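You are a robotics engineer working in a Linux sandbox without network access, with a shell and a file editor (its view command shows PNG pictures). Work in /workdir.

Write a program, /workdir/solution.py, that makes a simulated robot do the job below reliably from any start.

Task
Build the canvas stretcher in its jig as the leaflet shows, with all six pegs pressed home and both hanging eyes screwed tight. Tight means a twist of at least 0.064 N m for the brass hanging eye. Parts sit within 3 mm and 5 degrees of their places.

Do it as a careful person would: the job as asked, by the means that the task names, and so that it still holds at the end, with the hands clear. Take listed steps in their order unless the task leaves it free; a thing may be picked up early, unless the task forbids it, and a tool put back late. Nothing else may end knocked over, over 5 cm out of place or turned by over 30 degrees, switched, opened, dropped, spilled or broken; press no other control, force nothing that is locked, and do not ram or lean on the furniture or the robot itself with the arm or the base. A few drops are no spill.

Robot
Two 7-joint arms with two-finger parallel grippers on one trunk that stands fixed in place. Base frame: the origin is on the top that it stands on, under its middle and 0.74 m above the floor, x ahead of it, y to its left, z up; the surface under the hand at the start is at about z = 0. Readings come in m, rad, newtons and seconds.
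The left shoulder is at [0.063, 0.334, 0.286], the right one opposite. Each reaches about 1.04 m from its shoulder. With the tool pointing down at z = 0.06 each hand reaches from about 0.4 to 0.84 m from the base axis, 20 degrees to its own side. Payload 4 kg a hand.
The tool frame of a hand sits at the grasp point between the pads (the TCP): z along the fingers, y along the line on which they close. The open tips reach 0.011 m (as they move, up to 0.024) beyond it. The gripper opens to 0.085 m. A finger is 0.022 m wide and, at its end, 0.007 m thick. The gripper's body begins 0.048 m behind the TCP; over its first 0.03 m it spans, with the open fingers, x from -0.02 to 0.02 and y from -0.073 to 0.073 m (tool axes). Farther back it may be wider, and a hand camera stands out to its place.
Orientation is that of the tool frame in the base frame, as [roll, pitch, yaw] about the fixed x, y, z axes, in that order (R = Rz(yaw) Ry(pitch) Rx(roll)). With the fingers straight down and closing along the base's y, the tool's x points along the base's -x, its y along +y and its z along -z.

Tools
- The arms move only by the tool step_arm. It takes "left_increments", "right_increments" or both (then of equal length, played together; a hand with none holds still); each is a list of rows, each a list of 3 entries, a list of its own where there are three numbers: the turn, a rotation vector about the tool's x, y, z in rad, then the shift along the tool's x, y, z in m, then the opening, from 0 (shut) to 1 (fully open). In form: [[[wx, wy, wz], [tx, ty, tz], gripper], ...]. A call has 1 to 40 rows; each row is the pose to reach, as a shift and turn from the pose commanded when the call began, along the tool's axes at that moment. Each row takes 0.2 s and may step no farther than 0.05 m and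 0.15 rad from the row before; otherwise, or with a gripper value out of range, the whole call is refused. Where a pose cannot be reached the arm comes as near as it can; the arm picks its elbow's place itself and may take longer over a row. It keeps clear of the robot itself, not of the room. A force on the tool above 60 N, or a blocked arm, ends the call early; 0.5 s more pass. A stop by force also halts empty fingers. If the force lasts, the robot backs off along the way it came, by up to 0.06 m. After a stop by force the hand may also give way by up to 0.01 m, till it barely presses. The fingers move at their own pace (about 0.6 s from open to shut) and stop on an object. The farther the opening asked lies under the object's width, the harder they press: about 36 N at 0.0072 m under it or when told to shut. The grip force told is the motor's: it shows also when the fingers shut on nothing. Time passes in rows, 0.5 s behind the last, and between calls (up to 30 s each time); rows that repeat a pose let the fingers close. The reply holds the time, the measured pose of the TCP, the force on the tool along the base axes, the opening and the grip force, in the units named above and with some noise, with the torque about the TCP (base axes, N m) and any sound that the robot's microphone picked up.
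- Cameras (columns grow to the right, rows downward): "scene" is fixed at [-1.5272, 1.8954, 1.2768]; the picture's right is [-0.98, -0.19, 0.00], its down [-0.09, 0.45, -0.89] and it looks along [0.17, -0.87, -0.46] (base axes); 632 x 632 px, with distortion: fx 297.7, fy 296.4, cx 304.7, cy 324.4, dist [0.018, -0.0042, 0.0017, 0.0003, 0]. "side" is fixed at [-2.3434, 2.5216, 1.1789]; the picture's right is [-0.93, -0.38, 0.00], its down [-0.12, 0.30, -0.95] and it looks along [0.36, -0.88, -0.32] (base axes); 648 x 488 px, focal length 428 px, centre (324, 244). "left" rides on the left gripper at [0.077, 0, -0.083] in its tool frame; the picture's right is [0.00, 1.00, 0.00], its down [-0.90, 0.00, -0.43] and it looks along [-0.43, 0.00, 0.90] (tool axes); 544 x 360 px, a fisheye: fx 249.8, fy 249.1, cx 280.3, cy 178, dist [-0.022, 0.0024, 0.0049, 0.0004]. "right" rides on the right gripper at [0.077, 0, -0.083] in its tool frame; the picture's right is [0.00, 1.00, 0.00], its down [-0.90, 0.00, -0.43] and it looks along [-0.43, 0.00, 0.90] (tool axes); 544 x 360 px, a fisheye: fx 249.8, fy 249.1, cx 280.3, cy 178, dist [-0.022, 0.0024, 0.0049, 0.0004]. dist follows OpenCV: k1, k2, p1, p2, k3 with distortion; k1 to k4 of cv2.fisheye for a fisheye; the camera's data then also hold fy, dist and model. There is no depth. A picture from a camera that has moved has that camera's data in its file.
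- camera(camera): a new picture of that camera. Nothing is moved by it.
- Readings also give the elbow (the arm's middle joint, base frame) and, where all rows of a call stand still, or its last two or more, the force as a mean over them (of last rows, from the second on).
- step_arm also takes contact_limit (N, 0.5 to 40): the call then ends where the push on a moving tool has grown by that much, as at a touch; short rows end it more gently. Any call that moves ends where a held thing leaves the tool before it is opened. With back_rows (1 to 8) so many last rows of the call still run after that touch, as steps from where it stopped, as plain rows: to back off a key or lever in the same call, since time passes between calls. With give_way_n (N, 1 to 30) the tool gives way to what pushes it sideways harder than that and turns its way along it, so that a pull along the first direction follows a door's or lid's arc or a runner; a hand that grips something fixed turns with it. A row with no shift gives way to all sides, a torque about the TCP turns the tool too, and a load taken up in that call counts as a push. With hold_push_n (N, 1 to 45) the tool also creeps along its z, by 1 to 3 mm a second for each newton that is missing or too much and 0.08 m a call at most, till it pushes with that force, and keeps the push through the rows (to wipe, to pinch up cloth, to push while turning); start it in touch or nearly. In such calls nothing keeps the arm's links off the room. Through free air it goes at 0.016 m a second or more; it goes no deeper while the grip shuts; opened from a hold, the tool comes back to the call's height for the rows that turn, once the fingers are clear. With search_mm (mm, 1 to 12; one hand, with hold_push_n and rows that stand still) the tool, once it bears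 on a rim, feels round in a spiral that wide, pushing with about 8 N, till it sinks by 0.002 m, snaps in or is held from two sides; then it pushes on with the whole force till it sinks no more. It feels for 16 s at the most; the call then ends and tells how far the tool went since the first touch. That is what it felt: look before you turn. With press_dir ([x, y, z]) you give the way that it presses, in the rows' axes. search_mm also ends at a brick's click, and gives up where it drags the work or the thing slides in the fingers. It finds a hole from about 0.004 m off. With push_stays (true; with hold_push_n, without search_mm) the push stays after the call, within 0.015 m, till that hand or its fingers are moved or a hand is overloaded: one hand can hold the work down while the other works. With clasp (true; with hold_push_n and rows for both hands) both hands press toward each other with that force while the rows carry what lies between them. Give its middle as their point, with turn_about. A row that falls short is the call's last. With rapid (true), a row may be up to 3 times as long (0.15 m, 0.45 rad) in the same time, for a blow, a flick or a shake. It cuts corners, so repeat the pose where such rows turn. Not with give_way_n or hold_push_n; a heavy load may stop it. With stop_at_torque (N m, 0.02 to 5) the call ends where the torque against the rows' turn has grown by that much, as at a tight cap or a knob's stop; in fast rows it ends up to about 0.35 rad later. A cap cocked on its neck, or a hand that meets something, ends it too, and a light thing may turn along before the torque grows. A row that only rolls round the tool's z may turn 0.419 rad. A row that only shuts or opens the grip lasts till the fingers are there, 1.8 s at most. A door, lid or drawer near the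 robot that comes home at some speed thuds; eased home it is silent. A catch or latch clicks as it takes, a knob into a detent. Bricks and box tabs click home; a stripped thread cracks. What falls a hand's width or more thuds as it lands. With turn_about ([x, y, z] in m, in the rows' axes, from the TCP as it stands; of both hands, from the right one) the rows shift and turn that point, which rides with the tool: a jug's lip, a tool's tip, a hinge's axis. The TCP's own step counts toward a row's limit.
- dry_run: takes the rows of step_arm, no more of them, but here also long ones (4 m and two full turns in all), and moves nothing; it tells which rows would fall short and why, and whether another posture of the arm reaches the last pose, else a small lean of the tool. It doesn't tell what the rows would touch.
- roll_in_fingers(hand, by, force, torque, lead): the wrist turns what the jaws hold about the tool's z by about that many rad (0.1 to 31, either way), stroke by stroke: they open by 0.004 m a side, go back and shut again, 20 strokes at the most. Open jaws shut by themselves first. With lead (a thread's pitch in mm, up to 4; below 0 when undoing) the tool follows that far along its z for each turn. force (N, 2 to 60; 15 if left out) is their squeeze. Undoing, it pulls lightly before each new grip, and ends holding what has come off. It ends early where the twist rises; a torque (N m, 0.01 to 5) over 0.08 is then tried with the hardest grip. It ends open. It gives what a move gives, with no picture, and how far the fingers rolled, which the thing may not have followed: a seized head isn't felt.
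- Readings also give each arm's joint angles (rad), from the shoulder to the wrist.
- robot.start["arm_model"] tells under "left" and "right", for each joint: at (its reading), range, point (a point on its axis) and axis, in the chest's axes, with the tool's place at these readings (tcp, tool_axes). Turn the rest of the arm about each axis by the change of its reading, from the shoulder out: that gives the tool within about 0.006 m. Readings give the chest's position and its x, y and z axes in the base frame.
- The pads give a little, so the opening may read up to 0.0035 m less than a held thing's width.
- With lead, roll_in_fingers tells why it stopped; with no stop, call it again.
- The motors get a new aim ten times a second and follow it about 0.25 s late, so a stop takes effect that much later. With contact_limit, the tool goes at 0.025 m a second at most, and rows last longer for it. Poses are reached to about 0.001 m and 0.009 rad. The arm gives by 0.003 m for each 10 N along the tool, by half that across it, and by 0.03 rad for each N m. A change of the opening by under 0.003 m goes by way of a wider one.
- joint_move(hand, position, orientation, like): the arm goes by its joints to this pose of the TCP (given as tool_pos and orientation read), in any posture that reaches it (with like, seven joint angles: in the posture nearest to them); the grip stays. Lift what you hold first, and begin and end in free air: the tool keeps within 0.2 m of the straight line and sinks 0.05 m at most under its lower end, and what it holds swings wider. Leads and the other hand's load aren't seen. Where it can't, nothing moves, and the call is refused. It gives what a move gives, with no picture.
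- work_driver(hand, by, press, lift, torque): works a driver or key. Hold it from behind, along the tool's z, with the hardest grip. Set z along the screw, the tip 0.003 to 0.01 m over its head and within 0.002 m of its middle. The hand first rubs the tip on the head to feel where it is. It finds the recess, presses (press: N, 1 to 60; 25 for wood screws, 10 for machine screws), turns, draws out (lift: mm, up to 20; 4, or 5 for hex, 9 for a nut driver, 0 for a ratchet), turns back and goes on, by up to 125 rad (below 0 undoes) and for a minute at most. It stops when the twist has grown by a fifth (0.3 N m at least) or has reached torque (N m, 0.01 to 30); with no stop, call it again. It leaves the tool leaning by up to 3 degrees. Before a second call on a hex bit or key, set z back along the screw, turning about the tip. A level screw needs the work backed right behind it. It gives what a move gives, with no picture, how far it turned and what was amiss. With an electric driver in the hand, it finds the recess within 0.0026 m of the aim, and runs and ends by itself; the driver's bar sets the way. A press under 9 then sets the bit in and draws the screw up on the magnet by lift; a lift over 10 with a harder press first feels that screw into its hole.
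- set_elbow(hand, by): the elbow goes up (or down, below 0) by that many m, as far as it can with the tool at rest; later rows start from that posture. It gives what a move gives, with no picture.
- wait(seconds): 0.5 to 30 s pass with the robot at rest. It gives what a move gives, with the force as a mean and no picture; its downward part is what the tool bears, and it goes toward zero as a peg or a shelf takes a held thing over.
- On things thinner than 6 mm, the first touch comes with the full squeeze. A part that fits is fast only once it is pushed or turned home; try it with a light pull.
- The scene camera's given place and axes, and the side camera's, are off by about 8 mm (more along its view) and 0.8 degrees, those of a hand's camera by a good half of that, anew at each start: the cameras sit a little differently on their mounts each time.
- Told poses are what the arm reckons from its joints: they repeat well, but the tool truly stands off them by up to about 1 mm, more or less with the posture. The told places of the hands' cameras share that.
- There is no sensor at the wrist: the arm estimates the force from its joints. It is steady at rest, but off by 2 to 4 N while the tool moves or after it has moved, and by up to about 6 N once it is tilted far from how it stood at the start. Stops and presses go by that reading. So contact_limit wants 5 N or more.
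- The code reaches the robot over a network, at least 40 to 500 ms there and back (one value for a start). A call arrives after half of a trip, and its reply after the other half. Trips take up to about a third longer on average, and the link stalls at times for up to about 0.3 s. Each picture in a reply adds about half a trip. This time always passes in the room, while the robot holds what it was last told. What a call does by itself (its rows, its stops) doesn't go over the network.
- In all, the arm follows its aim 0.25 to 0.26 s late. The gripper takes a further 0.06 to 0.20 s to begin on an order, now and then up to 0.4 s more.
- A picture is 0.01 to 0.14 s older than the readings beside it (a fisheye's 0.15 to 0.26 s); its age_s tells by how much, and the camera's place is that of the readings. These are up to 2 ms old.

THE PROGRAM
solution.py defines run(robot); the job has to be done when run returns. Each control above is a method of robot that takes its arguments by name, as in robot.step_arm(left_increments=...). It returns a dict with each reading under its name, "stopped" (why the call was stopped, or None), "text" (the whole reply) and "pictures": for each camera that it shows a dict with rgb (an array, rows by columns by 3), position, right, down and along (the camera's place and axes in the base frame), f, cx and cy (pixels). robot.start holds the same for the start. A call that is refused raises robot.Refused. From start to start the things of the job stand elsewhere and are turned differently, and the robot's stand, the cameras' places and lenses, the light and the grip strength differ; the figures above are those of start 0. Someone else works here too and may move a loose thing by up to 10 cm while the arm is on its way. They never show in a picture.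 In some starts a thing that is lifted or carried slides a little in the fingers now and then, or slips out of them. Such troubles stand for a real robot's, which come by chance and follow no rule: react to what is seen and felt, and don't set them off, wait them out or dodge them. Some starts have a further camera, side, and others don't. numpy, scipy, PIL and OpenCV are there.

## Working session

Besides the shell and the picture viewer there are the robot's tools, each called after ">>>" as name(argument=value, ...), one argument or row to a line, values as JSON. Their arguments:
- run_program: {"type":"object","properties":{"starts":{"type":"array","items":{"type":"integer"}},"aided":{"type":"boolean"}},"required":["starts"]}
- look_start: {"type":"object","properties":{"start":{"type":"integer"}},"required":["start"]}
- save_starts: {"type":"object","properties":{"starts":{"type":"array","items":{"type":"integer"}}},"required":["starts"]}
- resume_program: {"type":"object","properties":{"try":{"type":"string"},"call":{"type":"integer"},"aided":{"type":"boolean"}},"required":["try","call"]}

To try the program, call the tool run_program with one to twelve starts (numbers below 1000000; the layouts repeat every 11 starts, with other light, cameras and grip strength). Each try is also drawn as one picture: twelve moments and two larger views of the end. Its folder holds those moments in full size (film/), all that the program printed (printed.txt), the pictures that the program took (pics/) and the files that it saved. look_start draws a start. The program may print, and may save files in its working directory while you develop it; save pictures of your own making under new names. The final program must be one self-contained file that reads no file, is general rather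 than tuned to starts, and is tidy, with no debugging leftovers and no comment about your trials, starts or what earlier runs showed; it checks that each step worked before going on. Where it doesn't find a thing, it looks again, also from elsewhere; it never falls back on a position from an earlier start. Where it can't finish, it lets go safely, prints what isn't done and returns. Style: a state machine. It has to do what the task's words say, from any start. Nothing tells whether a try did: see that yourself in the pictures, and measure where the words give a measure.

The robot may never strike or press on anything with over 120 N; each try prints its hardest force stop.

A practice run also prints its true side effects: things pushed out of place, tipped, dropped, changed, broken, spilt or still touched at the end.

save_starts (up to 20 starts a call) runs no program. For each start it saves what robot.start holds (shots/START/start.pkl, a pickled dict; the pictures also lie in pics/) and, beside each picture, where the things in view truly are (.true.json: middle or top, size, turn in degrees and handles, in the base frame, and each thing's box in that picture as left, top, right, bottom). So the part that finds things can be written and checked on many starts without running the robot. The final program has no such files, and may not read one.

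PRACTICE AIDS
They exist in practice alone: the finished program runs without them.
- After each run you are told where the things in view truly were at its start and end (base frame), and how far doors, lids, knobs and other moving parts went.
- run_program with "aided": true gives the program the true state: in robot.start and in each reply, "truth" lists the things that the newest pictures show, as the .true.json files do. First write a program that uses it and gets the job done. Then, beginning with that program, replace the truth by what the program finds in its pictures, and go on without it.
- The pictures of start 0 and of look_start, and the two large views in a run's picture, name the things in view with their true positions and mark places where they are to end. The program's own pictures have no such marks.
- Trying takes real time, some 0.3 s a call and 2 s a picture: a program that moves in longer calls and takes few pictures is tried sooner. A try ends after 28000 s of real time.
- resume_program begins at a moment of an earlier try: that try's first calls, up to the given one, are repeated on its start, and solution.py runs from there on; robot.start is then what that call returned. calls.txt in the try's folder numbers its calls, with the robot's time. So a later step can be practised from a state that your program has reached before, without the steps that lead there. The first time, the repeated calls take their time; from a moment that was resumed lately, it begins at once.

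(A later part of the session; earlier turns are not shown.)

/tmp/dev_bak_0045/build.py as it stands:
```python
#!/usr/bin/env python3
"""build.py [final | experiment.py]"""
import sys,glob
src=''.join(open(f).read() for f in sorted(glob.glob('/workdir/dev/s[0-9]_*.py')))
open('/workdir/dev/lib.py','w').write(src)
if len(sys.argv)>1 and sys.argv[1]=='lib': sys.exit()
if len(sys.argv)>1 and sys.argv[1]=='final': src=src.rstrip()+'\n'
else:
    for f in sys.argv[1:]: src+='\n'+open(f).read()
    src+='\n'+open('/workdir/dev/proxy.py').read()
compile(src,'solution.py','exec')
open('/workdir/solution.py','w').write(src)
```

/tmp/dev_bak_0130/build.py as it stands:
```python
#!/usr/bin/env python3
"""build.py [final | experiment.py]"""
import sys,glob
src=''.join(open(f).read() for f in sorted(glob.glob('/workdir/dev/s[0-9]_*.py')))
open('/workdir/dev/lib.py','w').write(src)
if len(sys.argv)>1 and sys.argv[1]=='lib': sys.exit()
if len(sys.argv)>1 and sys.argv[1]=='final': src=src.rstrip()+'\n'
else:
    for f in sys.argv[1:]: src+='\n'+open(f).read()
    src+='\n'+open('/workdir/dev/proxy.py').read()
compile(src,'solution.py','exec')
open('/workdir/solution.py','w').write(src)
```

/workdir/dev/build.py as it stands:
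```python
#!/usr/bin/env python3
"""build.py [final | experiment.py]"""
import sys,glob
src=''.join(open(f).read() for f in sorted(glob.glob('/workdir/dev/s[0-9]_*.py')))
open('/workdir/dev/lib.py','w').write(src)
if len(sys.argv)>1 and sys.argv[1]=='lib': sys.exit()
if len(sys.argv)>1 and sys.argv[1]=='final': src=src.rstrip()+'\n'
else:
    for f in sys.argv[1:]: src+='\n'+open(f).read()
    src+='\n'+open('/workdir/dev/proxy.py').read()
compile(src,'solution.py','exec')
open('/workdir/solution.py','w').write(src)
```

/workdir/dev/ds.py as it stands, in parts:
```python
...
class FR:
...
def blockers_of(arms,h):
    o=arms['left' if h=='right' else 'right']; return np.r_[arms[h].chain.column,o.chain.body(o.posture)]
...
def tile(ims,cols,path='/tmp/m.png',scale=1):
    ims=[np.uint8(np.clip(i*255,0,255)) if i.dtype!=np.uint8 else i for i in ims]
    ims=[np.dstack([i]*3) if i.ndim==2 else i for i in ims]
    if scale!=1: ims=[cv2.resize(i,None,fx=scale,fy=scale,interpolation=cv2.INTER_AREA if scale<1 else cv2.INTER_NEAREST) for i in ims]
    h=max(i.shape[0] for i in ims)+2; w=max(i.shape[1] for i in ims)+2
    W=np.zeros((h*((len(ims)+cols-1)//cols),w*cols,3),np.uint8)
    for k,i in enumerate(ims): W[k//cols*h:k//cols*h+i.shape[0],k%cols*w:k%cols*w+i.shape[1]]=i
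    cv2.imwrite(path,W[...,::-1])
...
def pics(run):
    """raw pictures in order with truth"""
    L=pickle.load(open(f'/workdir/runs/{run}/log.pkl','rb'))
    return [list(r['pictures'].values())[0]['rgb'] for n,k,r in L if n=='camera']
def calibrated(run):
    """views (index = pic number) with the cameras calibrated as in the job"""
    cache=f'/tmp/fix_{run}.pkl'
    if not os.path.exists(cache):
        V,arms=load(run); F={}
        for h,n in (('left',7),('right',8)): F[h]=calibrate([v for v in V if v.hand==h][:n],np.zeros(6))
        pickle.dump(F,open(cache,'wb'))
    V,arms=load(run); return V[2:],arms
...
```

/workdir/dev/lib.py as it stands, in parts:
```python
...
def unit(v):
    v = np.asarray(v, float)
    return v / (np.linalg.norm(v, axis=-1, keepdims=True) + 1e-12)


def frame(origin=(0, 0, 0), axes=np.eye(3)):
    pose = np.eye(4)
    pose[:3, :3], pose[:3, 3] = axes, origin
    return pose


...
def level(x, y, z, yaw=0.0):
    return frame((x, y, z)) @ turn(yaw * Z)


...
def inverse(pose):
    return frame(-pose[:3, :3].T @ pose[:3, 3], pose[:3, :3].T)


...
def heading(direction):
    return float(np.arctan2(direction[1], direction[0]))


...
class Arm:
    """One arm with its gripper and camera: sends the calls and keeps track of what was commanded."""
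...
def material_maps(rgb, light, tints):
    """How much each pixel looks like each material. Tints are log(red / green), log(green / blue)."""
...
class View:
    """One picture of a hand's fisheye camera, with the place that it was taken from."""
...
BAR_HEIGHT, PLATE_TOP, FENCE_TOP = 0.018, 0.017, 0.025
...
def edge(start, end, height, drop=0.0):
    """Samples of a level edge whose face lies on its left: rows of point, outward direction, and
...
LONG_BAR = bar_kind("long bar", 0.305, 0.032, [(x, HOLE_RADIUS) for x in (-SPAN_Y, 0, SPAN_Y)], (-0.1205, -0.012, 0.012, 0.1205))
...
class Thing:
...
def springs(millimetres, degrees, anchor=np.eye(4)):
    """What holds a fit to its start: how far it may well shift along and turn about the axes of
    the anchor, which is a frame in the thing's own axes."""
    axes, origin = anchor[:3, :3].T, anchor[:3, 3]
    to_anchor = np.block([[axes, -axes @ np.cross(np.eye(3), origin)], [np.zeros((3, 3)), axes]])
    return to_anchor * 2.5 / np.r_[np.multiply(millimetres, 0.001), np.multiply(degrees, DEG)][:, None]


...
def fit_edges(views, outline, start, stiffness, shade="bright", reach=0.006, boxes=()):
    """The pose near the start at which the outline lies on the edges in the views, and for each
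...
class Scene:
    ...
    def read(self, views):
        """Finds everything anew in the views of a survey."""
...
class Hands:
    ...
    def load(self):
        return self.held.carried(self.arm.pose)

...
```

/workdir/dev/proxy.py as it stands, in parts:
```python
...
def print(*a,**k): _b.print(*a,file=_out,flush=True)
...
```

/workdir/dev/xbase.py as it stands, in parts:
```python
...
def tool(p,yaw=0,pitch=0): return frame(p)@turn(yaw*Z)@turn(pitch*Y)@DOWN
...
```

>>> run_program(
  starts=[33,37,39,40,42,43],
  aided=true,
)

```text
start 33: the program ran to its end; ended at 1574 s after 791 calls; force stops 0; side effects: none; picture: runs/022_start33/film.png
truly, at the start (base frame, m): long stretcher bar middle [0.3, 0.3, 0.015], turned 1.0 degrees; long stretcher bar middle [0.496, 0.398, 0.009], turned 171.0 degrees; narrow cross brace middle [0.303, 0.172, 0.015], turned 1.0 degrees; short stretcher bar middle [0.303, -0.288, 0.015], turned 0.0 degrees; short stretcher bar middle [0.303, -0.35, 0.015], turned 0.0 degrees; wooden peg middle [0.09, -0.511, 0.014], turned 125.0 degrees; wooden peg middle [0.3, -0.52, 0.014], turned -136.0 degrees; wooden peg middle [0.539, -0.311, 0.014], turned 165.0 degrees; wooden peg middle [0.439, -0.48, 0.014], turned -91.0 degrees; wooden peg middle [0.478, -0.482, 0.008], turned 97.0 degrees; wooden peg middle [0.48, -0.545, 0.014], turned -2.0 degrees; brass hanging eye middle [0.477, -0.406, 0.004], turned 168.0 degrees; brass hanging eye middle [0.157, -0.25, 0.004], turned -17.0 degrees; stretcher jig middle [0.303, -0.06, 0.013], turned -90.0 degrees; stretcher leaflet middle [0.593, -0.06, 0.133], turned -90.0 degrees; inkpot middle [0.083, -0.86, 0.028], turned -70.0 degrees
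truly, at the end (base frame, m): long stretcher bar middle [0.204, -0.06, 0.026], turned 90.0 degrees; long stretcher bar middle [0.401, -0.06, 0.026], turned 90.0 degrees; narrow cross brace middle [0.303, -0.06, 0.026], turned 0.0 degrees; short stretcher bar middle [0.303, -0.197, 0.026], turned 0.0 degrees; short stretcher bar middle [0.302, 0.077, 0.026], turned -180.0 degrees; wooden peg middle [0.204, -0.06, 0.033], turned -58.0 degrees; wooden peg middle [0.401, 0.076, 0.033], turned -114.0 degrees; wooden peg middle [0.401, -0.06, 0.033], turned 126.0 degrees; wooden peg middle [0.204, 0.077, 0.033], turned 9.0 degrees; wooden peg middle [0.204, -0.196, 0.033], turned -1.0 degrees; brass hanging eye middle [0.302, 0.077, 0.041], turned -160.0 degrees; brass hanging eye middle [0.303, -0.197, 0.041], turned 120.0 degrees; peg board middle [0.303, -0.385, 0.013], turned -90.0 degrees; basket middle [0.233, -0.86, 0.03], turned -90.0 degrees; inkpot middle [0.083, -0.86, 0.028], turned -70.0 degrees; bar board middle [0.302, 0.236, 0.003], turned -89.0 degrees
done 13/13 t=1573 233:the peg does not stand in its hole; 478:the peg is no longer where it was

start 37: the program ran to its end; ended at 1278 s after 639 calls; force stops 0; side effects: none; picture: runs/022_start37/film.png
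truly, at the start (base frame, m): long stretcher bar middle [0.43, 0.322, 0.015], turned 175.0 degrees; long stretcher bar middle [0.36, 0.237, 0.015], turned 0.0 degrees; narrow cross brace middle [0.36, 0.173, 0.015], turned 0.0 degrees; short stretcher bar middle [0.353, -0.288, 0.015], turned 0.0 degrees; short stretcher bar middle [0.353, -0.35, 0.015], turned 0.0 degrees; wooden peg middle [0.616, -0.341, 0.014], turned -134.0 degrees; wooden peg middle [0.373, -0.565, 0.014], turned -95.0 degrees; wooden peg middle [0.165, -0.318, 0.014], turned 144.0 degrees; wooden peg middle [0.253, -0.518, 0.014], turned -116.0 degrees; wooden peg middle [0.418, -0.565, 0.014], turned 9.0 degrees; wooden peg middle [0.325, -0.389, 0.02], turned -25.0 degrees; brass hanging eye middle [0.519, -0.472, 0.004], turned -91.0 degrees; brass hanging eye middle [0.453, -0.518, 0.006], turned -75.0 degrees; stretcher jig middle [0.353, -0.06, 0.013], turned -90.0 degrees; peg board middle [0.353, -0.385, 0.013], turned -90.0 degrees; stretcher leaflet middle [0.645, -0.09, 0.133], turned -90.0 degrees
truly, at the end (base frame, m): long stretcher bar middle [0.451, -0.06, 0.026], turned 90.0 degrees; long stretcher bar middle [0.254, -0.06, 0.026], turned -90.0 degrees; narrow cross brace middle [0.353, -0.06, 0.026], turned 0.0 degrees; short stretcher bar middle [0.353, -0.196, 0.026], turned 0.0 degrees; short stretcher bar middle [0.353, 0.077, 0.026], turned 180.0 degrees; wooden peg middle [0.254, -0.196, 0.033], turned -15.0 degrees; wooden peg middle [0.254, 0.077, 0.033], turned 68.0 degrees; wooden peg middle [0.451, -0.197, 0.033], turned 104.0 degrees; wooden peg middle [0.451, 0.076, 0.033], turned 30.0 degrees; wooden peg middle [0.451, -0.06, 0.033], turned 58.0 degrees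; peg board middle [0.353, -0.385, 0.013], turned -90.0 degrees; basket middle [0.283, -0.86, 0.03], turned -90.0 degrees; inkpot middle [0.133, -0.86, 0.028], turned -70.0 degrees; bar board middle [0.36, 0.237, 0.003], turned -90.0 degrees
done 13/13 t=1278 270:the peg is not where it was seen

start 39: the program ran to its end; ended at 1767 s after 838 calls; force stops 0; side effects: none; picture: runs/022_start39/film.png
truly, at the start (base frame, m): long stretcher bar middle [0.328, 0.403, 0.012], turned -23.0 degrees; long stretcher bar middle [0.315, 0.243, 0.015], turned -3.0 degrees; narrow cross brace middle [0.312, 0.179, 0.015], turned -3.0 degrees; short stretcher bar middle [0.353, -0.288, 0.015], turned 0.0 degrees; short stretcher bar middle [0.353, -0.35, 0.015], turned 0.0 degrees; wooden peg middle [0.521, -0.342, 0.014], turned -137.0 degrees; wooden peg middle [0.433, -0.545, 0.014], turned 92.0 degrees; wooden peg middle [0.174, -0.211, 0.014], turned -35.0 degrees; wooden peg middle [0.274, -0.535, 0.014], turned -38.0 degrees; wooden peg middle [0.516, -0.3, 0.014], turned 132.0 degrees; wooden peg middle [0.328, -0.537, 0.008], turned -177.0 degrees; brass hanging eye middle [0.221, -0.506, 0.009], turned -12.0 degrees; brass hanging eye middle [0.518, -0.142, 0.004], turned 159.0 degrees; stretcher jig middle [0.353, -0.06, 0.013], turned -90.0 degrees; peg board middle [0.353, -0.385, 0.013], turned -90.0 degrees; stretcher leaflet middle [0.65, -0.087, 0.133], turned -90.0 degrees
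truly, at the end (base frame, m): long stretcher bar middle [0.452, -0.061, 0.026], turned -90.0 degrees; long stretcher bar middle [0.255, -0.06, 0.026], turned -90.0 degrees; narrow cross brace middle [0.353, -0.06, 0.026], turned 0.0 degrees; short stretcher bar middle [0.353, 0.076, 0.026], turned 180.0 degrees; short stretcher bar middle [0.354, -0.197, 0.026], turned 0.0 degrees; wooden peg middle [0.452, -0.061, 0.033], turned -97.0 degrees; wooden peg middle [0.255, -0.06, 0.033], turned -151.0 degrees; wooden peg middle [0.452, -0.197, 0.033], turned -47.0 degrees; wooden peg middle [0.255, -0.196, 0.033], turned -59.0 degrees; wooden peg middle [0.452, 0.076, 0.033], turned 134.0 degrees; wooden peg middle [0.254, 0.077, 0.033], turned -102.0 degrees; brass hanging eye middle [0.353, 0.076, 0.041], turned -160.0 degrees; peg board middle [0.356, -0.384, 0.013], turned -90.0 degrees; basket middle [0.283, -0.86, 0.03], turned -90.0 degrees; inkpot middle [0.133, -0.86, 0.028], turned -70.0 degrees; bar board middle [0.315, 0.243, 0.003], turned -93.0 degrees
truly, parts that move: white picture box right front ear turns from 90 (shut) to 0 (open) degrees: 0 at the start, 0 to 0 on the way, 0 at the end; white picture box right side turns from 90 (shut) to 0 (open) degrees: 0 at the start, 0 to 0 on the way, 0 at the end; white picture box inner wall turns from 90 (shut) to 0 (open) degrees: 0 at the start, 0 to 0 on the way, 0 at the end
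done 13/13 t=1766 423:the fingers missed the eye; 512:the eye is no longer where it was; 567:the eye is no longer where it was; 623:something is in the way at the eye; 677:the eye is no longer where it was; 737:the fingers missed the eye

start 40: the program ran to its end; ended at 1663 s after 811 calls; force stops 0; side effects: none; picture: runs/022_start40/film.png
truly, at the start (base frame, m): long stretcher bar middle [0.367, 0.319, 0.015], turned -7.0 degrees; long stretcher bar middle [0.359, 0.256, 0.015], turned -7.0 degrees; narrow cross brace middle [0.351, 0.192, 0.015], turned -7.0 degrees; short stretcher bar middle [0.353, -0.288, 0.015], turned 0.0 degrees; short stretcher bar middle [0.34, -0.345, 0.015], turned 0.0 degrees; wooden peg middle [0.15, -0.324, 0.014], turned -129.0 degrees; wooden peg middle [0.351, -0.55, 0.014], turned -3.0 degrees; wooden peg middle [0.164, -0.224, 0.014], turned 175.0 degrees; wooden peg middle [0.151, -0.414, 0.008], turned -74.0 degrees; wooden peg middle [0.649, -0.332, 0.014], turned -170.0 degrees; wooden peg middle [0.4, -0.586, 0.014], turned 91.0 degrees; brass hanging eye middle [0.457, -0.392, 0.01], turned 79.0 degrees; brass hanging eye middle [0.236, -0.542, 0.004], turned -135.0 degrees; stretcher jig middle [0.353, -0.06, 0.013], turned -90.0 degrees; stretcher leaflet middle [0.643, -0.06, 0.133], turned -90.0 degrees; peg board middle [0.353, -0.385, 0.013], turned -90.0 degrees
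truly, at the end (base frame, m): long stretcher bar middle [0.451, -0.06, 0.026], turned -90.0 degrees; long stretcher bar middle [0.254, -0.06, 0.026], turned -90.0 degrees; narrow cross brace middle [0.353, -0.06, 0.026], turned 0.0 degrees; short stretcher bar middle [0.353, 0.077, 0.026], turned -180.0 degrees; short stretcher bar middle [0.353, -0.196, 0.026], turned 0.0 degrees; wooden peg middle [0.254, -0.196, 0.033], turned -168.0 degrees; wooden peg middle [0.452, 0.077, 0.033], turned 17.0 degrees; wooden peg middle [0.451, -0.196, 0.033], turned 15.0 degrees; wooden peg middle [0.255, 0.077, 0.033], turned 58.0 degrees; wooden peg middle [0.451, -0.06, 0.033], turned -90.0 degrees; wooden peg middle [0.254, -0.06, 0.033], turned -109.0 degrees; brass hanging eye middle [0.353, -0.196, 0.041], turned 162.0 degrees; peg board middle [0.353, -0.385, 0.013], turned -90.0 degrees; basket middle [0.283, -0.86, 0.03], turned -90.0 degrees; inkpot middle [0.133, -0.86, 0.028], turned -70.0 degrees; bar board middle [0.359, 0.256, 0.003], turned -97.0 degrees
truly, parts that move: white picture box inner wall turns from 90 (shut) to 0 (open) degrees: 0 at the start, 0 to 0 on the way, 0 at the end; white picture box front wall turns from 90 (shut) to 0 (open) degrees: -0 at the start, -0 to -0 on the way, -0 at the end; white picture box right side turns from 90 (shut) to 0 (open) degrees: 0 at the start, 0 to 0 on the way, 0 at the end
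done 13/13 t=1662 618:the eye is no longer where it was

start 42: the program ran to its end; ended at 1608 s after 724 calls; force stops 0; side effects: none; picture: runs/022_start42/film.png
truly, at the start (base frame, m): long stretcher bar middle [0.313, 0.403, 0.013], turned 46.0 degrees; long stretcher bar middle [0.353, 0.25, 0.015], turned 4.0 degrees; narrow cross brace middle [0.293, 0.182, 0.015], turned -174.0 degrees; short stretcher bar middle [0.353, -0.288, 0.015], turned 0.0 degrees; short stretcher bar middle [0.353, -0.35, 0.015], turned 0.0 degrees; wooden peg middle [0.215, -0.369, 0.014], turned 47.0 degrees; wooden peg middle [0.242, -0.547, 0.014], turned 20.0 degrees; wooden peg middle [0.567, -0.354, 0.014], turned 30.0 degrees; wooden peg middle [0.303, -0.575, 0.014], turned -116.0 degrees; wooden peg middle [0.181, -0.439, 0.014], turned 40.0 degrees; wooden peg middle [0.644, -0.375, 0.014], turned -4.0 degrees; brass hanging eye middle [0.202, -0.316, 0.004], turned -104.0 degrees; brass hanging eye middle [0.31, -0.518, 0.005], turned 77.0 degrees; stretcher jig middle [0.353, -0.06, 0.013], turned -90.0 degrees; stretcher leaflet middle [0.649, -0.037, 0.133], turned -91.0 degrees; peg board middle [0.353, -0.385, 0.013], turned -90.0 degrees
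truly, at the end (base frame, m): long stretcher bar middle [0.452, -0.06, 0.026], turned -90.0 degrees; long stretcher bar middle [0.255, -0.06, 0.026], turned -90.0 degrees; narrow cross brace middle [0.353, -0.059, 0.026], turned 180.0 degrees; short stretcher bar middle [0.353, -0.196, 0.026], turned 0.0 degrees; short stretcher bar middle [0.353, 0.077, 0.026], turned 180.0 degrees; wooden peg middle [0.451, -0.197, 0.033], turned 154.0 degrees; wooden peg middle [0.255, -0.06, 0.033], turned 71.0 degrees; wooden peg middle [0.255, 0.077, 0.033], turned -160.0 degrees; wooden peg middle [0.452, 0.076, 0.033], turned -21.0 degrees; brass hanging eye middle [0.353, 0.077, 0.041], turned 79.0 degrees; peg board middle [0.353, -0.385, 0.013], turned -90.0 degrees; basket middle [0.283, -0.86, 0.03], turned -90.0 degrees; inkpot middle [0.133, -0.86, 0.028], turned -70.0 degrees; bar board middle [0.353, 0.25, 0.003], turned -86.0 degrees
truly, parts that move: white picture box inner wall turns from 90 (shut) to 0 (open) degrees: 0 at the start, 0 to 0 on the way, 0 at the end
done 13/13 t=1608 306:the peg is no longer where it was; 362:the peg is no longer where it was; 555:the fingers missed the eye

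start 43: the program ran to its end; ended at 3195 s after 1540 calls; force stops 0; side effects: none; picture: runs/022_start43/film.png
truly, at the start (base frame, m): long stretcher bar middle [0.347, 0.41, 0.014], turned -22.0 degrees; long stretcher bar middle [0.375, 0.289, 0.015], turned 1.0 degrees; narrow cross brace middle [0.471, 0.245, 0.015], turned -2.0 degrees; short stretcher bar middle [0.319, -0.278, 0.015], turned 2.0 degrees; short stretcher bar middle [0.321, -0.34, 0.015], turned 2.0 degrees; wooden peg middle [0.076, -0.24, 0.014], turned 25.0 degrees; wooden peg middle [0.43, -0.391, 0.023], turned -41.0 degrees; wooden peg middle [0.284, -0.519, 0.008], turned 169.0 degrees; wooden peg middle [0.536, -0.406, 0.014], turned 33.0 degrees; wooden peg middle [0.391, -0.557, 0.014], turned 32.0 degrees; wooden peg middle [0.147, -0.288, 0.014], turned 126.0 degrees; brass hanging eye middle [0.176, -0.46, 0.004], turned -95.0 degrees; brass hanging eye middle [0.205, -0.556, 0.004], turned 142.0 degrees; peg board middle [0.322, -0.375, 0.013], turned -88.0 degrees; stretcher jig middle [0.303, -0.06, 0.013], turned -90.0 degrees; stretcher leaflet middle [0.602, -0.05, 0.133], turned -90.0 degrees
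truly, at the end (base frame, m): long stretcher bar middle [0.204, -0.061, 0.026], turned 90.0 degrees; long stretcher bar middle [0.401, -0.061, 0.026], turned -90.0 degrees; narrow cross brace middle [0.471, 0.245, 0.015], turned -2.0 degrees; short stretcher bar middle [0.334, -0.252, 0.015], turned 1.0 degrees; short stretcher bar middle [0.304, 0.075, 0.026], turned 0.0 degrees; wooden peg middle [0.076, -0.24, 0.014], turned 25.0 degrees; wooden peg middle [0.492, -0.388, 0.008], turned -87.0 degrees; wooden peg middle [0.284, -0.519, 0.008], turned 169.0 degrees; wooden peg middle [0.536, -0.406, 0.014], turned 33.0 degrees; wooden peg middle [0.391, -0.557, 0.014], turned 32.0 degrees; wooden peg middle [0.147, -0.288, 0.014], turned 126.0 degrees; brass hanging eye middle [0.176, -0.46, 0.004], turned -95.0 degrees; brass hanging eye middle [0.205, -0.556, 0.004], turned 142.0 degrees; peg board middle [0.322, -0.375, 0.013], turned -88.0 degrees; basket middle [0.233, -0.86, 0.03], turned -90.0 degrees; inkpot middle [0.083, -0.86, 0.028], turned -70.0 degrees
truly, parts that move: white picture box inner wall turns from 90 (shut) to 0 (open) degrees: 0 at the start, 0 to 0 on the way, 0 at the end; white picture box front wall turns from 90 (shut) to 0 (open) degrees: -0 at the start, -0 to -0 on the way, -0 at the end
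done 3/13 t=3195 77:stopped (left hand): the held thing left the tool;; 119:no long bar is to be seen; 161:no long bar is to be seen; 392:the long bar has slipped in the fingers; 497:stopped (right hand): the held thing left the tool; 542:no hand gets at the short bar; 545:no hand gets at the short bar; 588:no hand gets at the short bar; 631:no hand gets at the short bar; 674:no hand gets at the short bar; 717:no
```

```bash
cd /workdir; dev/tds 022_start{33,37,39,40,42}; dev/show 022_start43 | awk '/#545 /{exit} {print}' | grep -E "^==|!!|grasp|seen (long|short|brace)|fit (long|short|brace)|touch_down|>> stopped.*left the|heard|filled" | grep -v "^== plan\|^== recover" | sed -e 's/  */ /g' -e 's/moved.*//' | cut -c1-135 | awk '/touch_down/{printf "td%s ",$3; next} {print}' | head -120
```

```text
022_start33  SV B0:1, B1:6,6,7,8,2, B2:0, B3:-0, B4:9,1, I5:1,-1,-4,-3,-4, !! SV I5:-2,-7, I6:-1,-8, I7:-0,-8, I8:-0,-7, I10:-0,-8, !! SV SD SD I9:-0,-7, R I11:-1,-8, SD R I12:-2,0,-7,
022_start37  SV B0:4,4,4,4,7,-0, B1:-0, B2:-0, B3:0, B4:-1, I5:-0,-6, I6:-0,-6, !! SV I7:-0,-6, I8:-0,-7, I9:1,-7, I10:-0,-7, R I11:-2,-8, SD R I12:-2,-8,
022_start39  SV B0:2, B1:2, B2:-1, B3:0, B4:0, I5:1,-9, I6:-0,-8, I7:-1,-8, I8:0,-7, SD I9:-1,-1,-3,-8, I10:-0,-8, !! R I11:-2,-8, !! SV !! SV !! SV !! SV !! SD R I12:-2,-8,
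022_start40  SV B0:5,5,5,5,5,5,5,4,4,4,4,4,4,4,8,7,6,5,5,1, B1:6,5,5,8,5,4,5,6,6,6,7,6,2, B2:1, B3:1, B4:1, I5:1,-8, I6:-0,-7, I7:-0,-7, I8:-1,-8, I9:-0,-8, SD I10:-2,-1,-8, !! SV R I11:-2,-8, R I12:-1,-8,
022_start42  SV B0:1, B1:5,5,5,5,0, B2:0, B3:0, B4:0, I5:-0,-8, I6:-0,-7, I7:-2,-8, !! SV !! SV I8:2,-8, SD I9:-1,-1,-4, I10:0,-8, !! R I11:-3,-8, SD R I12:-3,-8,
== survey t 0.0 call 0 left seat None
 seen short bar q1.00 [ 321.2 -340.3 15.2] yaw1.9 tilt0.2 | err [ 0.2 -0.3 0.2] true yaw 2 tilt 0
 seen short bar q1.00 [ 319.2 -278.4 15. ] yaw1.8 tilt0.3 | err [ 0.2 -0.4 0. ] true yaw 2 tilt 0
 seen long bar q0.98 [347.1 410.6 13.3] yaw-21.8 tilt1.8 | err [ 0.1 0.6 -0.7] true yaw -22 tilt 4
 seen long bar q0.98 [375.5 289.2 15.1] yaw1.2 tilt0.6 | err [0.5 0.2 0.1] true yaw 1 tilt 0
 seen brace q0.91 [470.5 244.1 15. ] yaw-1.7 tilt0.2 | err [-0.5 -0.9 -0. ] true yaw -2 tilt 0
 filled [] done []
 grasp cost 1.6 lean 1 gap 52 width 32 pad 27.0,-5.0 seat 0
== pick t 98.1 call 43 left seat 0
 fit long bar q0.97 [347.2 410.5 13.7] yaw-21.9 tilt1.8 | err [ 0.2 0.5 -0.3] true yaw -22 tilt 4 
td-0.7 td-0.8 == lay_bar t 114.4 call 53 left seat 0
 fit long bar q0.89 [273.4 -61.3 110.4] yaw90.2 tilt2.6 | err [ 0.4 -1.3 1.4] true yaw 90 tilt 3 
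td1.1 == check_bar t 133.4 call 62 left seat 0
 fit long bar q0.92 [203.8 -61.7 26.8] yaw90.0 tilt0.3 | err [-1.2 -1.7 0.8] true yaw 90 tilt 0 
 grasp cost 2.0 lean 0 gap 52 width 32 pad 45.0,-5.0 seat 1
== pick t 138.9 call 65 left seat 1
 fit long bar q0.96 [376.2 289.4 15.4] yaw1.3 tilt0.6 | err [1.2 0.4 0.4] true yaw 1 tilt 0 
td-0.1 td-0.7 == lay_bar t 156.8 call 75 left seat 1
 >> stopped (left hand): the held thing left the tool; the commanded pose is now the measured one
!! TROUBLE stopped (left hand): the held thing left the tool; the commanded pose is now the measured one
== survey t 160.5 call 78 left seat 1
 seen short bar q1.00 [ 321.3 -340.2 15.1] yaw1.9 tilt0.3 | err [ 0.3 -0.2 0.1] true yaw 2 tilt 0
 seen short bar q1.00 [ 319.3 -278.1 14.9] yaw1.8 tilt0.3 | err [ 0.3 -0.1 -0.1] true yaw 2 tilt 0
 seen brace q0.99 [470.6 244.1 15. ] yaw-1.6 tilt0.4 | err [-0.4 -0.9 0. ] true yaw -2 tilt 0
 filled [0] done [0]
!! TROUBLE no long bar is to be seen
== survey t 263.5 call 120 right seat None
 seen short bar q1.00 [ 319.3 -278.3 14.9] yaw1.8 tilt0.4 | err [ 0.3 -0.3 -0.1] true yaw 2 tilt 0
 seen brace q1.00 [470.6 244. 15.1] yaw-1.7 tilt0.1 | err [-0.4 -1. 0.1] true yaw -2 tilt 0
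 seen short bar q0.99 [ 321.4 -340.2 14.9] yaw1.9 tilt0.4 | err [ 0.4 -0.2 -0.1] true yaw 2 tilt 0
 filled [0] done [0]
!! TROUBLE no long bar is to be seen
== survey t 354.9 call 162 left seat None
 seen short bar q1.00 [ 321.3 -340.3 15.2] yaw1.8 tilt0.2 | err [ 0.3 -0.3 0.2] true yaw 2 tilt 0
 seen short bar q1.00 [ 319.3 -278.3 15.1] yaw1.8 tilt0.3 | err [ 0.3 -0.3 0.1] true yaw 2 tilt 0
 seen brace q0.99 [470.7 244.1 14.9] yaw-1.7 tilt0.4 | err [-0.3 -0.9 -0.1] true yaw -2 tilt 0
 seen long bar q0.66 [355.8 169.1 19.7] yaw-27.5 tilt2.5 | err [-0.2 -0.9 -0.3] true yaw -27 tilt 21
 filled [0] done [0]
 grasp cost 0.9 lean 2 gap 52 width 32 pad 27.0,-5.0 seat 1
== pick t 460.4 call 203 left seat 1
 fit long bar q0.53 [355.8 169. 20. ] yaw-27.8 tilt2.5 | err [-0.2 -1. 0. ] true yaw -27 tilt 21 
td-0.1 td-1.5 == lay_bar t 476.9 call 213 left seat 1
 fit long bar q0.44 [332.9 -59.9 113.8] yaw-90.3 tilt2.8 | err [-0.1 0.1 1.8] true yaw -90 tilt 20 
td4.4 td4.1 td4.3 td4.1 td4.1 td4.5 td4.4  fit long bar q0.93 [331.7 -59.3 109.4] yaw-90.5 tilt2.2 | err [-0.3 1.7 2.4] true yaw -90 tilt 0 
td9.2 td9.3 td9.1 td9.3 td9.2 td9.1 td9.3  fit long bar q0.84 [331.6 -61.2 109.2] yaw-90.4 tilt3.0 | err [-0.4 0.8 3.2] true yaw -90 tilt 1 
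td9.0 td9.3 td9.0 td9.3 td9.0 td12.7 td12.7 td12.4 td12.5 td12.5 td12.3 td12.5 td12.8 td16.3 td25.5 !! TROUBLE the long bar has slipped in the fingers
== survey t 703.3 call 393 left seat 1
 seen short bar q1.00 [ 321.5 -340.1 14.6] yaw1.8 tilt0.3 | err [ 0.5 -0.1 -0.4] true yaw 2 tilt 0
 seen short bar q1.00 [ 319.6 -277.9 14.3] yaw1.8 tilt0.4 | err [ 0.6 0.1 -0.7] true yaw 2 tilt 0
 seen long bar q0.98 [401.4 -63.7 30.4] yaw-89.8 tilt1.6 | err [ 0.4 -0.7 0.4] true yaw -90 tilt 2
 seen brace q0.98 [470.7 244.3 14.9] yaw-1.6 tilt0.4 | err [-0.3 -0.7 -0.1] true yaw -2 tilt 0
 filled [0] done [0]
 grasp cost 0.8 lean 1 gap 52 width 32 pad 27.0,-5.0 seat 1
== pick t 768.2 call 434 right seat 1
 fit long bar q0.99 [401.5 -64. 30.3] yaw-89.8 tilt1.7 | err [ 0.5 -1. 0.3] true yaw -90 tilt 2 
td-0.1 td-1.1 == lay_bar t 803.1 call 444 right seat 1
 fit long bar q0.74 [332. -60.3 111.9] yaw-90.3 tilt0.1 | err [-0. -0.3 -0.1] true yaw -90 tilt 1 
td5.0 td0.4 == check_bar t 825.6 call 461 right seat 1
 fit long bar q1.00 [400.9 -60.4 26.1] yaw89.9 tilt0.4 | err [-0.1 0.6 0.1] true yaw -90 tilt 0 
 grasp cost 1.5 lean 0 gap 52 width 32 pad -27.0,-5.0 seat 2
== pick t 831.9 call 464 right seat 2
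 fit short bar q1.00 [ 321.2 -340. 14.9] yaw1.7 tilt0.3 | err [ 0.2 -0. -0.1] true yaw 2 tilt 0 
td-0.0 td-0.9 == lay_bar t 848.4 call 474 right seat 2
 fit short bar q0.66 [303.4 -19.9 111.2] yaw-0.0 tilt0.1 | err [0.4 0.1 0.2] true yaw 0 tilt 0 
td0.1 == check_bar t 864.0 call 483 right seat 2
 fit short bar q0.97 [303.7 75.7 26. ] yaw-0.3 tilt0.2 | err [-0.3 0.7 -0. ] true yaw 0 tilt 0 
 grasp cost 1.6 lean 0 gap 52 width 32 pad -27.0,-5.0 seat 3
== pick t 869.8 call 486 right seat 3
 fit short bar q0.99 [ 319.4 -278. 14.7] yaw1.7 tilt0.4 | err [ 0.4 0. -0.3] true yaw 2 tilt 0 
td0.5 td-1.1 == lay_bar t 886.6 call 496 right seat 3
 >> stopped (right hand): the held thing left the tool; the commanded pose is now the measured one
!! TROUBLE stopped (right hand): the held thing left the tool; the commanded pose is now the measured one
== survey t 890.1 call 498 right seat 3
 seen short bar q0.99 [ 333.8 -252.3 15.2] yaw1.4 tilt0.2 | err [-0.2 -0.3 0.2] true yaw 1 tilt 0
 seen brace q0.97 [470.7 244.2 15.1] yaw-1.7 tilt0.4 | err [-0.3 -0.8 0.1] true yaw -2 tilt 0
 filled [0, 1, 2] done [1, 0, 2]
!! TROUBLE no hand gets at the short bar
```

```bash
cd /workdir; dev/show 022_start40 | awk '/^== pick/{n++} n>=1&&n<=2' | grep -E "^==|!!|grasp|fit |touch_down|pic " | sed -e 's/  */ /g' | cut -c1-135 | awk '/touch_down/{printf "td%s ",$3; next} {print}'; for r in 022_start37 022_start42 022_start33 021_start35; do echo $r; dev/show $r | awk '/^== lay_bar/{n++;p=n<=2} /^== check/{p=0} p' | grep -E "fit |touch_down" | sed -e 's/  */ /g' | cut -c1-135 | awk '/touch_down/{printf "td%s ",$3; next} {print}'; echo; done
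```

```text
== pick t 106.0 call 43 left seat 0
 #47 camera l pic 13
 fit long bar q0.98 [358.4 256. 15.7] yaw-7.4 tilt0.3 | err [-0.6 -0. 0.7] true yaw -7 tilt 0 moved [-0.1 -0. 0. ]
td-0.3 td-1.0 == lay_bar t 123.5 call 53 left seat 0
 #56 camera l pic 14
 fit long bar q0.63 [323.9 -64.1 110.6] yaw-89.8 tilt1.7 | err [-0.1 -4.1 2.6] true yaw -90 tilt 3 moved [ 0.2 -4.7 -1.1]
 fit jig q0.95 [352.8 -60.1 9.4] yaw0.1 tilt0.1 | err [-0.2 -0.1 -3.6] true yaw -90 tilt 0 moved [-0.4 -0.7 -0.2]
td5.2 td5.4 td5.0 td5.4 td5.2 td5.0 td4.9  #102 camera l pic 15
 fit long bar q0.69 [323.3 -58.4 111. ] yaw-89.9 tilt2.2 | err [ 0.3 -2.4 1. ] true yaw -90 tilt 2 moved [0.1 1.4 0.3]
 fit jig q0.92 [352.8 -60. 9.6] yaw0.1 tilt0.0 | err [-0.2 -0. -3.4] true yaw -90 tilt 0 moved [0.1 0.1 1.1]
td4.5 td4.2 td4.2 td4.4 td4.3 td4.3 td4.1  #148 camera l pic 16
 fit long bar q0.76 [323.5 -56.6 111.5] yaw-89.9 tilt1.2 | err [0.5 0.4 0.5] true yaw -90 tilt 2 moved [0.1 3.4 0.5]
 fit jig q0.93 [353. -60.1 9.7] yaw0.2 tilt0.0 | err [-0. -0.1 -3.3] true yaw -90 tilt 0 moved [ 0.1 -0.1 1.2]
td7.5 td6.6 td5.5 td5.2 td5.4 td0.6 == check_bar t 312.2 call 186 left seat 0
 #189 camera l pic 17
 fit jig q0.90 [352.1 -59.6 10.7] yaw0.1 tilt0.0 | err [-0.9 0.4 -2.3] true yaw -90 tilt 0 moved [-0.9 0.5 2.2]
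 fit peg board q0.85 [ 343. -449.2 13.2] yaw0.0 tilt0.0 | err [-10. -64.2 0.2] true yaw -90 tilt 0 moved [-1. 0.3 0.2]
 fit long bar q1.00 [253.9 -58.9 26.9] yaw90.0 tilt0.5 | err [-0.1 1.1 0.9] true yaw -90 tilt 0 moved [0.3 0.8 0.9]
== plan t 318.8 call 189 left seat None
 grasp cost 1.2 lean 0 gap 52 width 32 pad 27.0,-5.0 seat 1
== pick t 318.8 call 189 left seat 1
 #193 camera l pic 18
 fit long bar q0.95 [366.3 319.3 15.6] yaw-7.3 tilt0.2 | err [-0.7 0.3 0.6] true yaw -7 tilt 0 moved [-0.3 0. -0. ]
td-0.6 td-1.0 == lay_bar t 338.5 call 199 left seat 1
 #202 camera l pic 19
 fit long bar q0.65 [381.4 -59.5 110.8] yaw-89.3 tilt0.2 | err [0.4 0.5 0.8] true yaw -89 tilt 0 moved [ 0.3 -0.1 -0.1]
 fit jig q0.95 [352.1 -60.3 10.6] yaw0.1 tilt0.0 | err [-0.9 -0.3 -2.4] true yaw -90 tilt 0 moved [ 0. -0.7 2.1]
td5.5 td5.4 td5.2 td8.4 td5.2 td4.4 td5.2  #246 camera l pic 20
 fit long bar q0.70 [381.8 -60.3 107.4] yaw-89.9 tilt6.4 | err [-0.2 1.7 1.4] true yaw -90 tilt 6 moved [ 0.1 0.5 -3.4]
 fit jig q0.94 [352.7 -60.1 9.8] yaw0.0 tilt0.0 | err [-0.3 -0.1 -3.2] true yaw -90 tilt 0 moved [0.6 0.2 1.3]
td6.5 td6.5 td6.3 td6.6 td6.5 td1.7 == check_bar t 458.9 call 282 left seat 1
 #285 camera l pic 21
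 fit jig q0.98 [353.2 -60.3 10. ] yaw0.1 tilt0.0 | err [ 0.2 -0.3 -3. ] true yaw -90 tilt 0 moved [ 0.6 -0.2 1.5]
 fit long bar q1.00 [450.7 -59.3 26.6] yaw90.1 tilt0.4 | err [-0.3 0.7 0.6] true yaw -90 tilt 0 moved [-1.1 0.8 0.6]
== plan t 465.9 call 285 left seat None
 grasp cost 1.4 lean 0 gap 52 width 32 pad 27.0,-5.0 seat 2
022_start37
 fit long bar q0.74 [323.9 -60.1 110.6] yaw-90.2 tilt0.1 | err [ 0.9 -0.1 -0.4] true yaw -90 tilt 0 moved [ 0.5 -0.1 0.1]
 fit jig q0.97 [353.6 -61.1 9. ] yaw-0.1 tilt0.0 | err [ 0.6 -1.1 -4. ] true yaw -90 tilt 0 moved [ 0.7 -0.9 0.6]
td3.8 td4.3 td4.5 td4.4 td6.9 td-0.5  fit long bar q1.00 [380.6 -61.2 111.2] yaw-90.1 tilt0.1 | err [-0.4 -0.2 0.2] true yaw 90 tilt 1 moved [-0.8 -0.1 0.2]
 fit jig q1.00 [352. -59.6 9.3] yaw0.0 tilt0.0 | err [-1. 0.4 -3.7] true yaw -90 tilt 0 moved [-0.2 1.4 0.8]
td-0.1 
022_start42
 fit long bar q0.74 [323.1 -60.3 111.9] yaw-89.9 tilt0.4 | err [ 0.1 -0.3 -0.1] true yaw -90 tilt 0 moved [-0.2 -0.1 0.1]
 fit jig q1.00 [352.7 -60.7 9.4] yaw-0.1 tilt0.0 | err [-0.3 -0.7 -3.6] true yaw -90 tilt 0 moved [-0.3 -0.3 0.2]
td0.6  fit long bar q0.86 [381.9 -60.2 111.2] yaw-89.9 tilt0.1 | err [-0.1 -0.2 0.2] true yaw -90 tilt 0 moved [0.1 0.5 0.1]
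 fit jig q0.98 [352.4 -60.4 11.7] yaw-0.0 tilt0.0 | err [-0.6 -0.4 -1.3] true yaw -90 tilt 0 moved [-0.2 0.3 3.2]
td5.0 td4.9 td4.9 td4.9 td0.0 
022_start33
 fit long bar q0.83 [273.8 -60.4 112.1] yaw90.2 tilt0.4 | err [-0.2 -0.4 1.1] true yaw 90 tilt 1 moved [-0.2 -0. 0.5]
 fit jig q0.89 [303.6 -60.3 10.5] yaw0.0 tilt0.0 | err [ 0.6 -0.3 -2.5] true yaw -90 tilt 0 moved [0.3 0.4 1.3]
td1.4  fit long bar q0.82 [332.4 -60. 111.5] yaw-90.1 tilt0.2 | err [0.4 0. 0.5] true yaw 90 tilt 1 moved [0.2 0.6 0.5]
 fit jig q0.89 [302.1 -60.8 10.9] yaw-0.1 tilt0.0 | err [-0.9 -0.8 -2.1] true yaw -90 tilt 0 moved [-1.1 -0.1 2.4]
td6.1 td6.3 td7.4 td7.5 td1.8 
021_start35
 fit long bar q0.75 [324. -60.7 111.2] yaw-90.3 tilt0.3 | err [-0. 0.3 0.2] true yaw -90 tilt 0 moved [ 0.3 -0.4 -0. ]
 fit jig q0.95 [353. -60.8 9.6] yaw0.0 tilt0.1 | err [ 0. -0.8 -3.4] true yaw -90 tilt 0 moved [-0. -0.4 0.7]
td5.6 td5.0 td5.4 td5.0 td4.7 td0.3  fit long bar q0.72 [382.8 -60.3 110.9] yaw-90.0 tilt0.3 | err [ 0.8 -0.3 -0.1] true yaw -90 tilt 0 moved [ 0.2 -0.2 0. ]
 fit jig q0.93 [352.6 -60.9 10.5] yaw-0.1 tilt0.0 | err [-0.4 -0.9 -2.5] true yaw -90 tilt 0 moved [-0.1 -0.6 2. ]
td5.3 td5.2 td0.7 
```

```bash
cd /workdir; cat > /tmp/a.py <<'E'
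from ds import *
P=pics('022_start40'); Q=pics('022_start37'); tile([P[13],P[14],P[19],Q[14]],2)
E
dev/py /tmp/a.py
```

```text
(no output)
```

View /tmp/m.png

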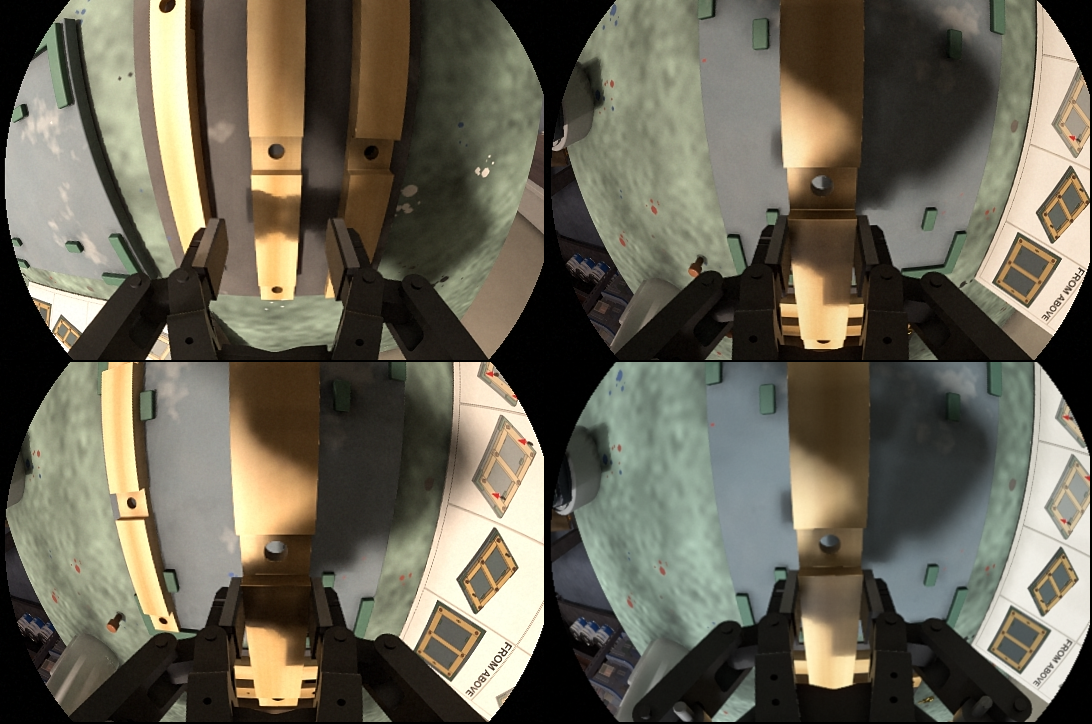

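```bash
cd /workdir; cat /tmp/c.py; ls -la /tmp/inhand.pkl; ls -t /tmp/*.py | head; grep -l inhand /tmp/*.py
```

```text
from ds import *
import lib
D=pickle.load(open('/tmp/inhand.pkl','rb'))
NAME={'long bar':'long','short bar':'short','brace':'narrow'}
R={}
for run,n,kind,c,yaw,jig,td,d in D:
    v=View.__new__(View); v.__dict__.update(d); v.eye=v.pose[:3,3]
    logs=np.log(cv2.GaussianBlur(v.rgb.astype(np.float32),(0,0),0.6)+8); light=logs[...,:2].mean(2); tints=-np.diff(logs)-d['cast']
    v.maps=material_maps(v.rgb,light,tints); v.maps['warm']=np.float32(tints.sum(-1)); v.maps['red']=np.float32(2*tints[...,0]); v.maps['both']=v.maps['warm']*0.7+0.5*v.maps['bright']
    st=level(*c,yaw*DEG)@frame((0,0,-0.009)); K=KINDS[kind]
    T=min([t for t in v.truth if NAME[kind] in t['name']],key=lambda t:np.linalg.norm(c-t['centre'])); tp=(np.diff(T['foot_top_z'])[0]-0.018)
    s=f'{run[4:]} {n} {kind:9s} td {td} tilt {T["tilt"]} ext {tp*1e3:.0f}'
    for shade in ('bright','warm','both'):
        pose,ag=fit_edges([v],K.outline,st,springs((8,1.5,1.5),(0.5,4,1),inverse(st)@v.tool),shade)
        f=Thing(K,pose); e=(f.centre-T['centre'])*1e3; q=np.nanmean(ag); R.setdefault(shade,[]).append([*e,np.degrees(pose[2,0]),q])
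        s+=' | q%.2f %5.1f %5.1f %5.1f p%5.1f'%(q,*e,np.degrees(pose[2,0]))
    if kind=='long bar' or R['bright'][-1][-1]<0.7: print(s)
for k,r in R.items(): r=np.array(r); print(k,np.sqrt((r**2).mean(0)).round(2),r[:,-1].min().round(2))
-rw-r--r-- 1 agent agent 63203700 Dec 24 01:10 /tmp/inhand.pkl
/tmp/a.py
/tmp/g.py
/tmp/e2.py
/tmp/e.py
/tmp/l.py
/tmp/c.py
/tmp/b.py
/tmp/r.py
/tmp/u7.py
/tmp/u6.py
/tmp/b.py
/tmp/c.py
```

```bash
cd /workdir; cat > /tmp/b.py <<'E'
from ds import *
import re
NAME={'long bar':'long','short bar':'short','brace':'narrow'}
D=[]
for run in sorted(os.listdir('/workdir/runs')):
    if run[:3] not in ('020','021','022'): continue
    txt=open(f'/workdir/runs/{run}/out.txt').read()
    hits=re.findall(r'regard\n.*pic (\d+)\n +fit (long bar|short bar|brace) ',txt)
    V,arms=calibrated(run)
    for n,kind in hits:
        v=V[int(n)]; T=min([t for t in v.truth if NAME[kind] in t['name']],key=lambda t:np.linalg.norm(v.tool[:3,3]-t['centre']))
        d={k:x for k,x in v.__dict__.items() if k not in('arm','maps','light','truth')}; d['cast']=v.arm.cast; d['free']=np.uint8(d['free'])
        D.append((run,int(n),kind,T,d))
pickle.dump(D,open('/tmp/inhand.pkl','wb')); print(len(D))
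E
dev/py /tmp/b.py; cat > /tmp/c.py <<'E'
from ds import *
import lib
D=pickle.load(open('/tmp/inhand.pkl','rb'))
def shoulders(): 
    y=0.016; return np.vstack([edge((x,s*y),(x,-s*y),BAR_HEIGHT) for x,s in ((-0.1205,1),(-0.012,-1),(0.012,1),(0.1205,-1))])
def fine(o): return o
O=LONG_BAR.outline; ishole=np.abs(np.abs(O[:,1])-0.016)>1e-6; ishole&=np.abs(O[:,0])<0.15
S=shoulders()
VAR={'A':(O,'bright'),'B':(np.vstack([O,S]),'bright'),'B2':(np.vstack([O,S,S]),'bright'),'Bl':(np.vstack([O,S]),'light'),'Bb':(np.vstack([O,S]),'both'),'Ab':(O,'both'),'Br':(np.vstack([O,S]),'redlog'),'Ar':(O,'redlog')}
R={}
for run,n,kind,T,d in D:
    if kind!='long bar' or T['tilt']>4: continue
    v=View.__new__(View); v.__dict__.update(d); v.free=np.float32(v.free)
    logs=np.log(cv2.GaussianBlur(v.rgb.astype(np.float32),(0,0),0.6)+8); light=logs[...,:2].mean(2); tints=-np.diff(logs)-d['cast']
    v.maps=material_maps(v.rgb,light,tints); v.maps['light']=light*0.6; v.maps['both']=np.float32(tints.sum(-1))*0.7+0.5*v.maps['bright']
    v.maps['redlog']=np.float32(tints.sum(-1))*0.5+0.4*light
    ax=v.tool[:3,0]*[1,1,0]; s=f'{run[4:]} {n}'
    for name,(out,shade) in VAR.items():
        es=[]
        for sh in (0,-0.003,0.003,-0.006,0.006):
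            st=level(*T['centre'],heading(ax))@frame((sh,0,-0.009))
            pose,ag=fit_edges([v],out,st,springs((8,1.5,1.5),(0.5,4,1),inverse(st)@v.tool),shade)
            e=(Thing(LONG_BAR,pose).centre-T['centre'])*1e3; es.append([e@unit(ax),e@np.cross(Z,unit(ax)),e[2],np.nanmean(ag)])
        R.setdefault(name,[]).append(es)
for k,r in R.items():
    r=np.array(r); print(k,len(r),'along mean %.2f'%r[:,0,0].mean(),'rms by start',np.sqrt((r[...,0]**2).mean(0)).round(2),'>1.5mm',(np.abs(r[...,0])>1.5).sum(0),'across',r[:,0,1].std().round(2),'z',r[:,0,2].mean().round(2),r[:,0,2].std().round(2),'q',r[:,0,3].mean().round(2),r[:,0,3].min().round(2))
E
dev/py /tmp/c.py
```

```text
bash:  6894 Killed                     dev/py /tmp/b.py
Traceback (most recent call last):
  File "/tmp/c.py", line 11, in <module>
    for run,n,kind,T,d in D:
        ^^^^^^^^^^^^^^
ValueError: too many values to unpack (expected 5)
```

```bash
cd /workdir; cat >> dev/ds.py <<'E'
def views_at(run,numbers):
    """dict pic number -> calibrated view, only these"""
    L=pickle.load(open(f'/workdir/runs/{run}/log.pkl','rb')); st=L[0][2]; rd=dict(st)
    S=pickle.load(open(f'/workdir/runs/{run}/states.pkl','rb')); fix=S[max(S)]['fix']
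    arms={h:Arm(FR(st),h,rd) for h in('left','right')}; V={}; i=-1
    for h in arms: arms[h].camera_fix,arms[h].cast=fix[h][:2]
    for n,k,r in L:
        if n!='camera': continue
        i+=1
        if i in numbers:
            rd.update(r['state']); h=k['camera']; v=View(r['pictures'][h],arms[h],blockers_of(arms,h)); v.hand=h; v.truth=r.get('truth'); V[i]=v
    return V
E
sed -i 's/V,arms=calibrated(run)/V=views_at(run,[int(n) for n,_ in hits])/' /tmp/b.py; dev/py /tmp/b.py; dev/py /tmp/c.py
```

```text
75
A 33 along mean -0.08 rms by start [0.54 1.74 2.1  4.15 3.04] >1.5mm [ 0  4 10 18 16] across 0.43 z 0.23 0.32 q 0.73 0.43
B 33 along mean -0.00 rms by start [0.62 0.61 0.61 3.68 1.87] >1.5mm [ 0  0  0 18  8] across 0.43 z 0.22 0.35 q 0.7 0.49
B2 33 along mean 0.01 rms by start [0.64 0.64 0.67 3.9  1.21] >1.5mm [ 0  1  0 15  3] across 0.44 z 0.22 0.37 q 0.68 0.5
Bl 33 along mean 0.13 rms by start [0.66 0.65 0.65 4.06 1.11] >1.5mm [ 1  1  0 18  3] across 0.45 z 0.35 0.43 q 0.69 0.36
Bb 33 along mean 0.39 rms by start [0.74 0.69 1.21 2.82 2.75] >1.5mm [ 1  0  5  9 22] across 0.46 z 0.29 0.37 q 0.7 0.44
Ab 33 along mean 0.40 rms by start [0.74 0.71 1.16 2.84 2.32] >1.5mm [ 1  1  6  8 12] across 0.47 z 0.28 0.35 q 0.82 0.59
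Br 33 along mean 0.23 rms by start [0.59 0.57 0.63 2.25 0.73] >1.5mm [0 0 1 6 2] across 0.45 z 0.31 0.4 q 0.66 0.43
Ar 33 along mean 0.32 rms by start [0.59 0.57 0.63 1.22 1.05] >1.5mm [0 0 0 2 1] across 0.46 z 0.4 0.36 q 0.79 0.53
```

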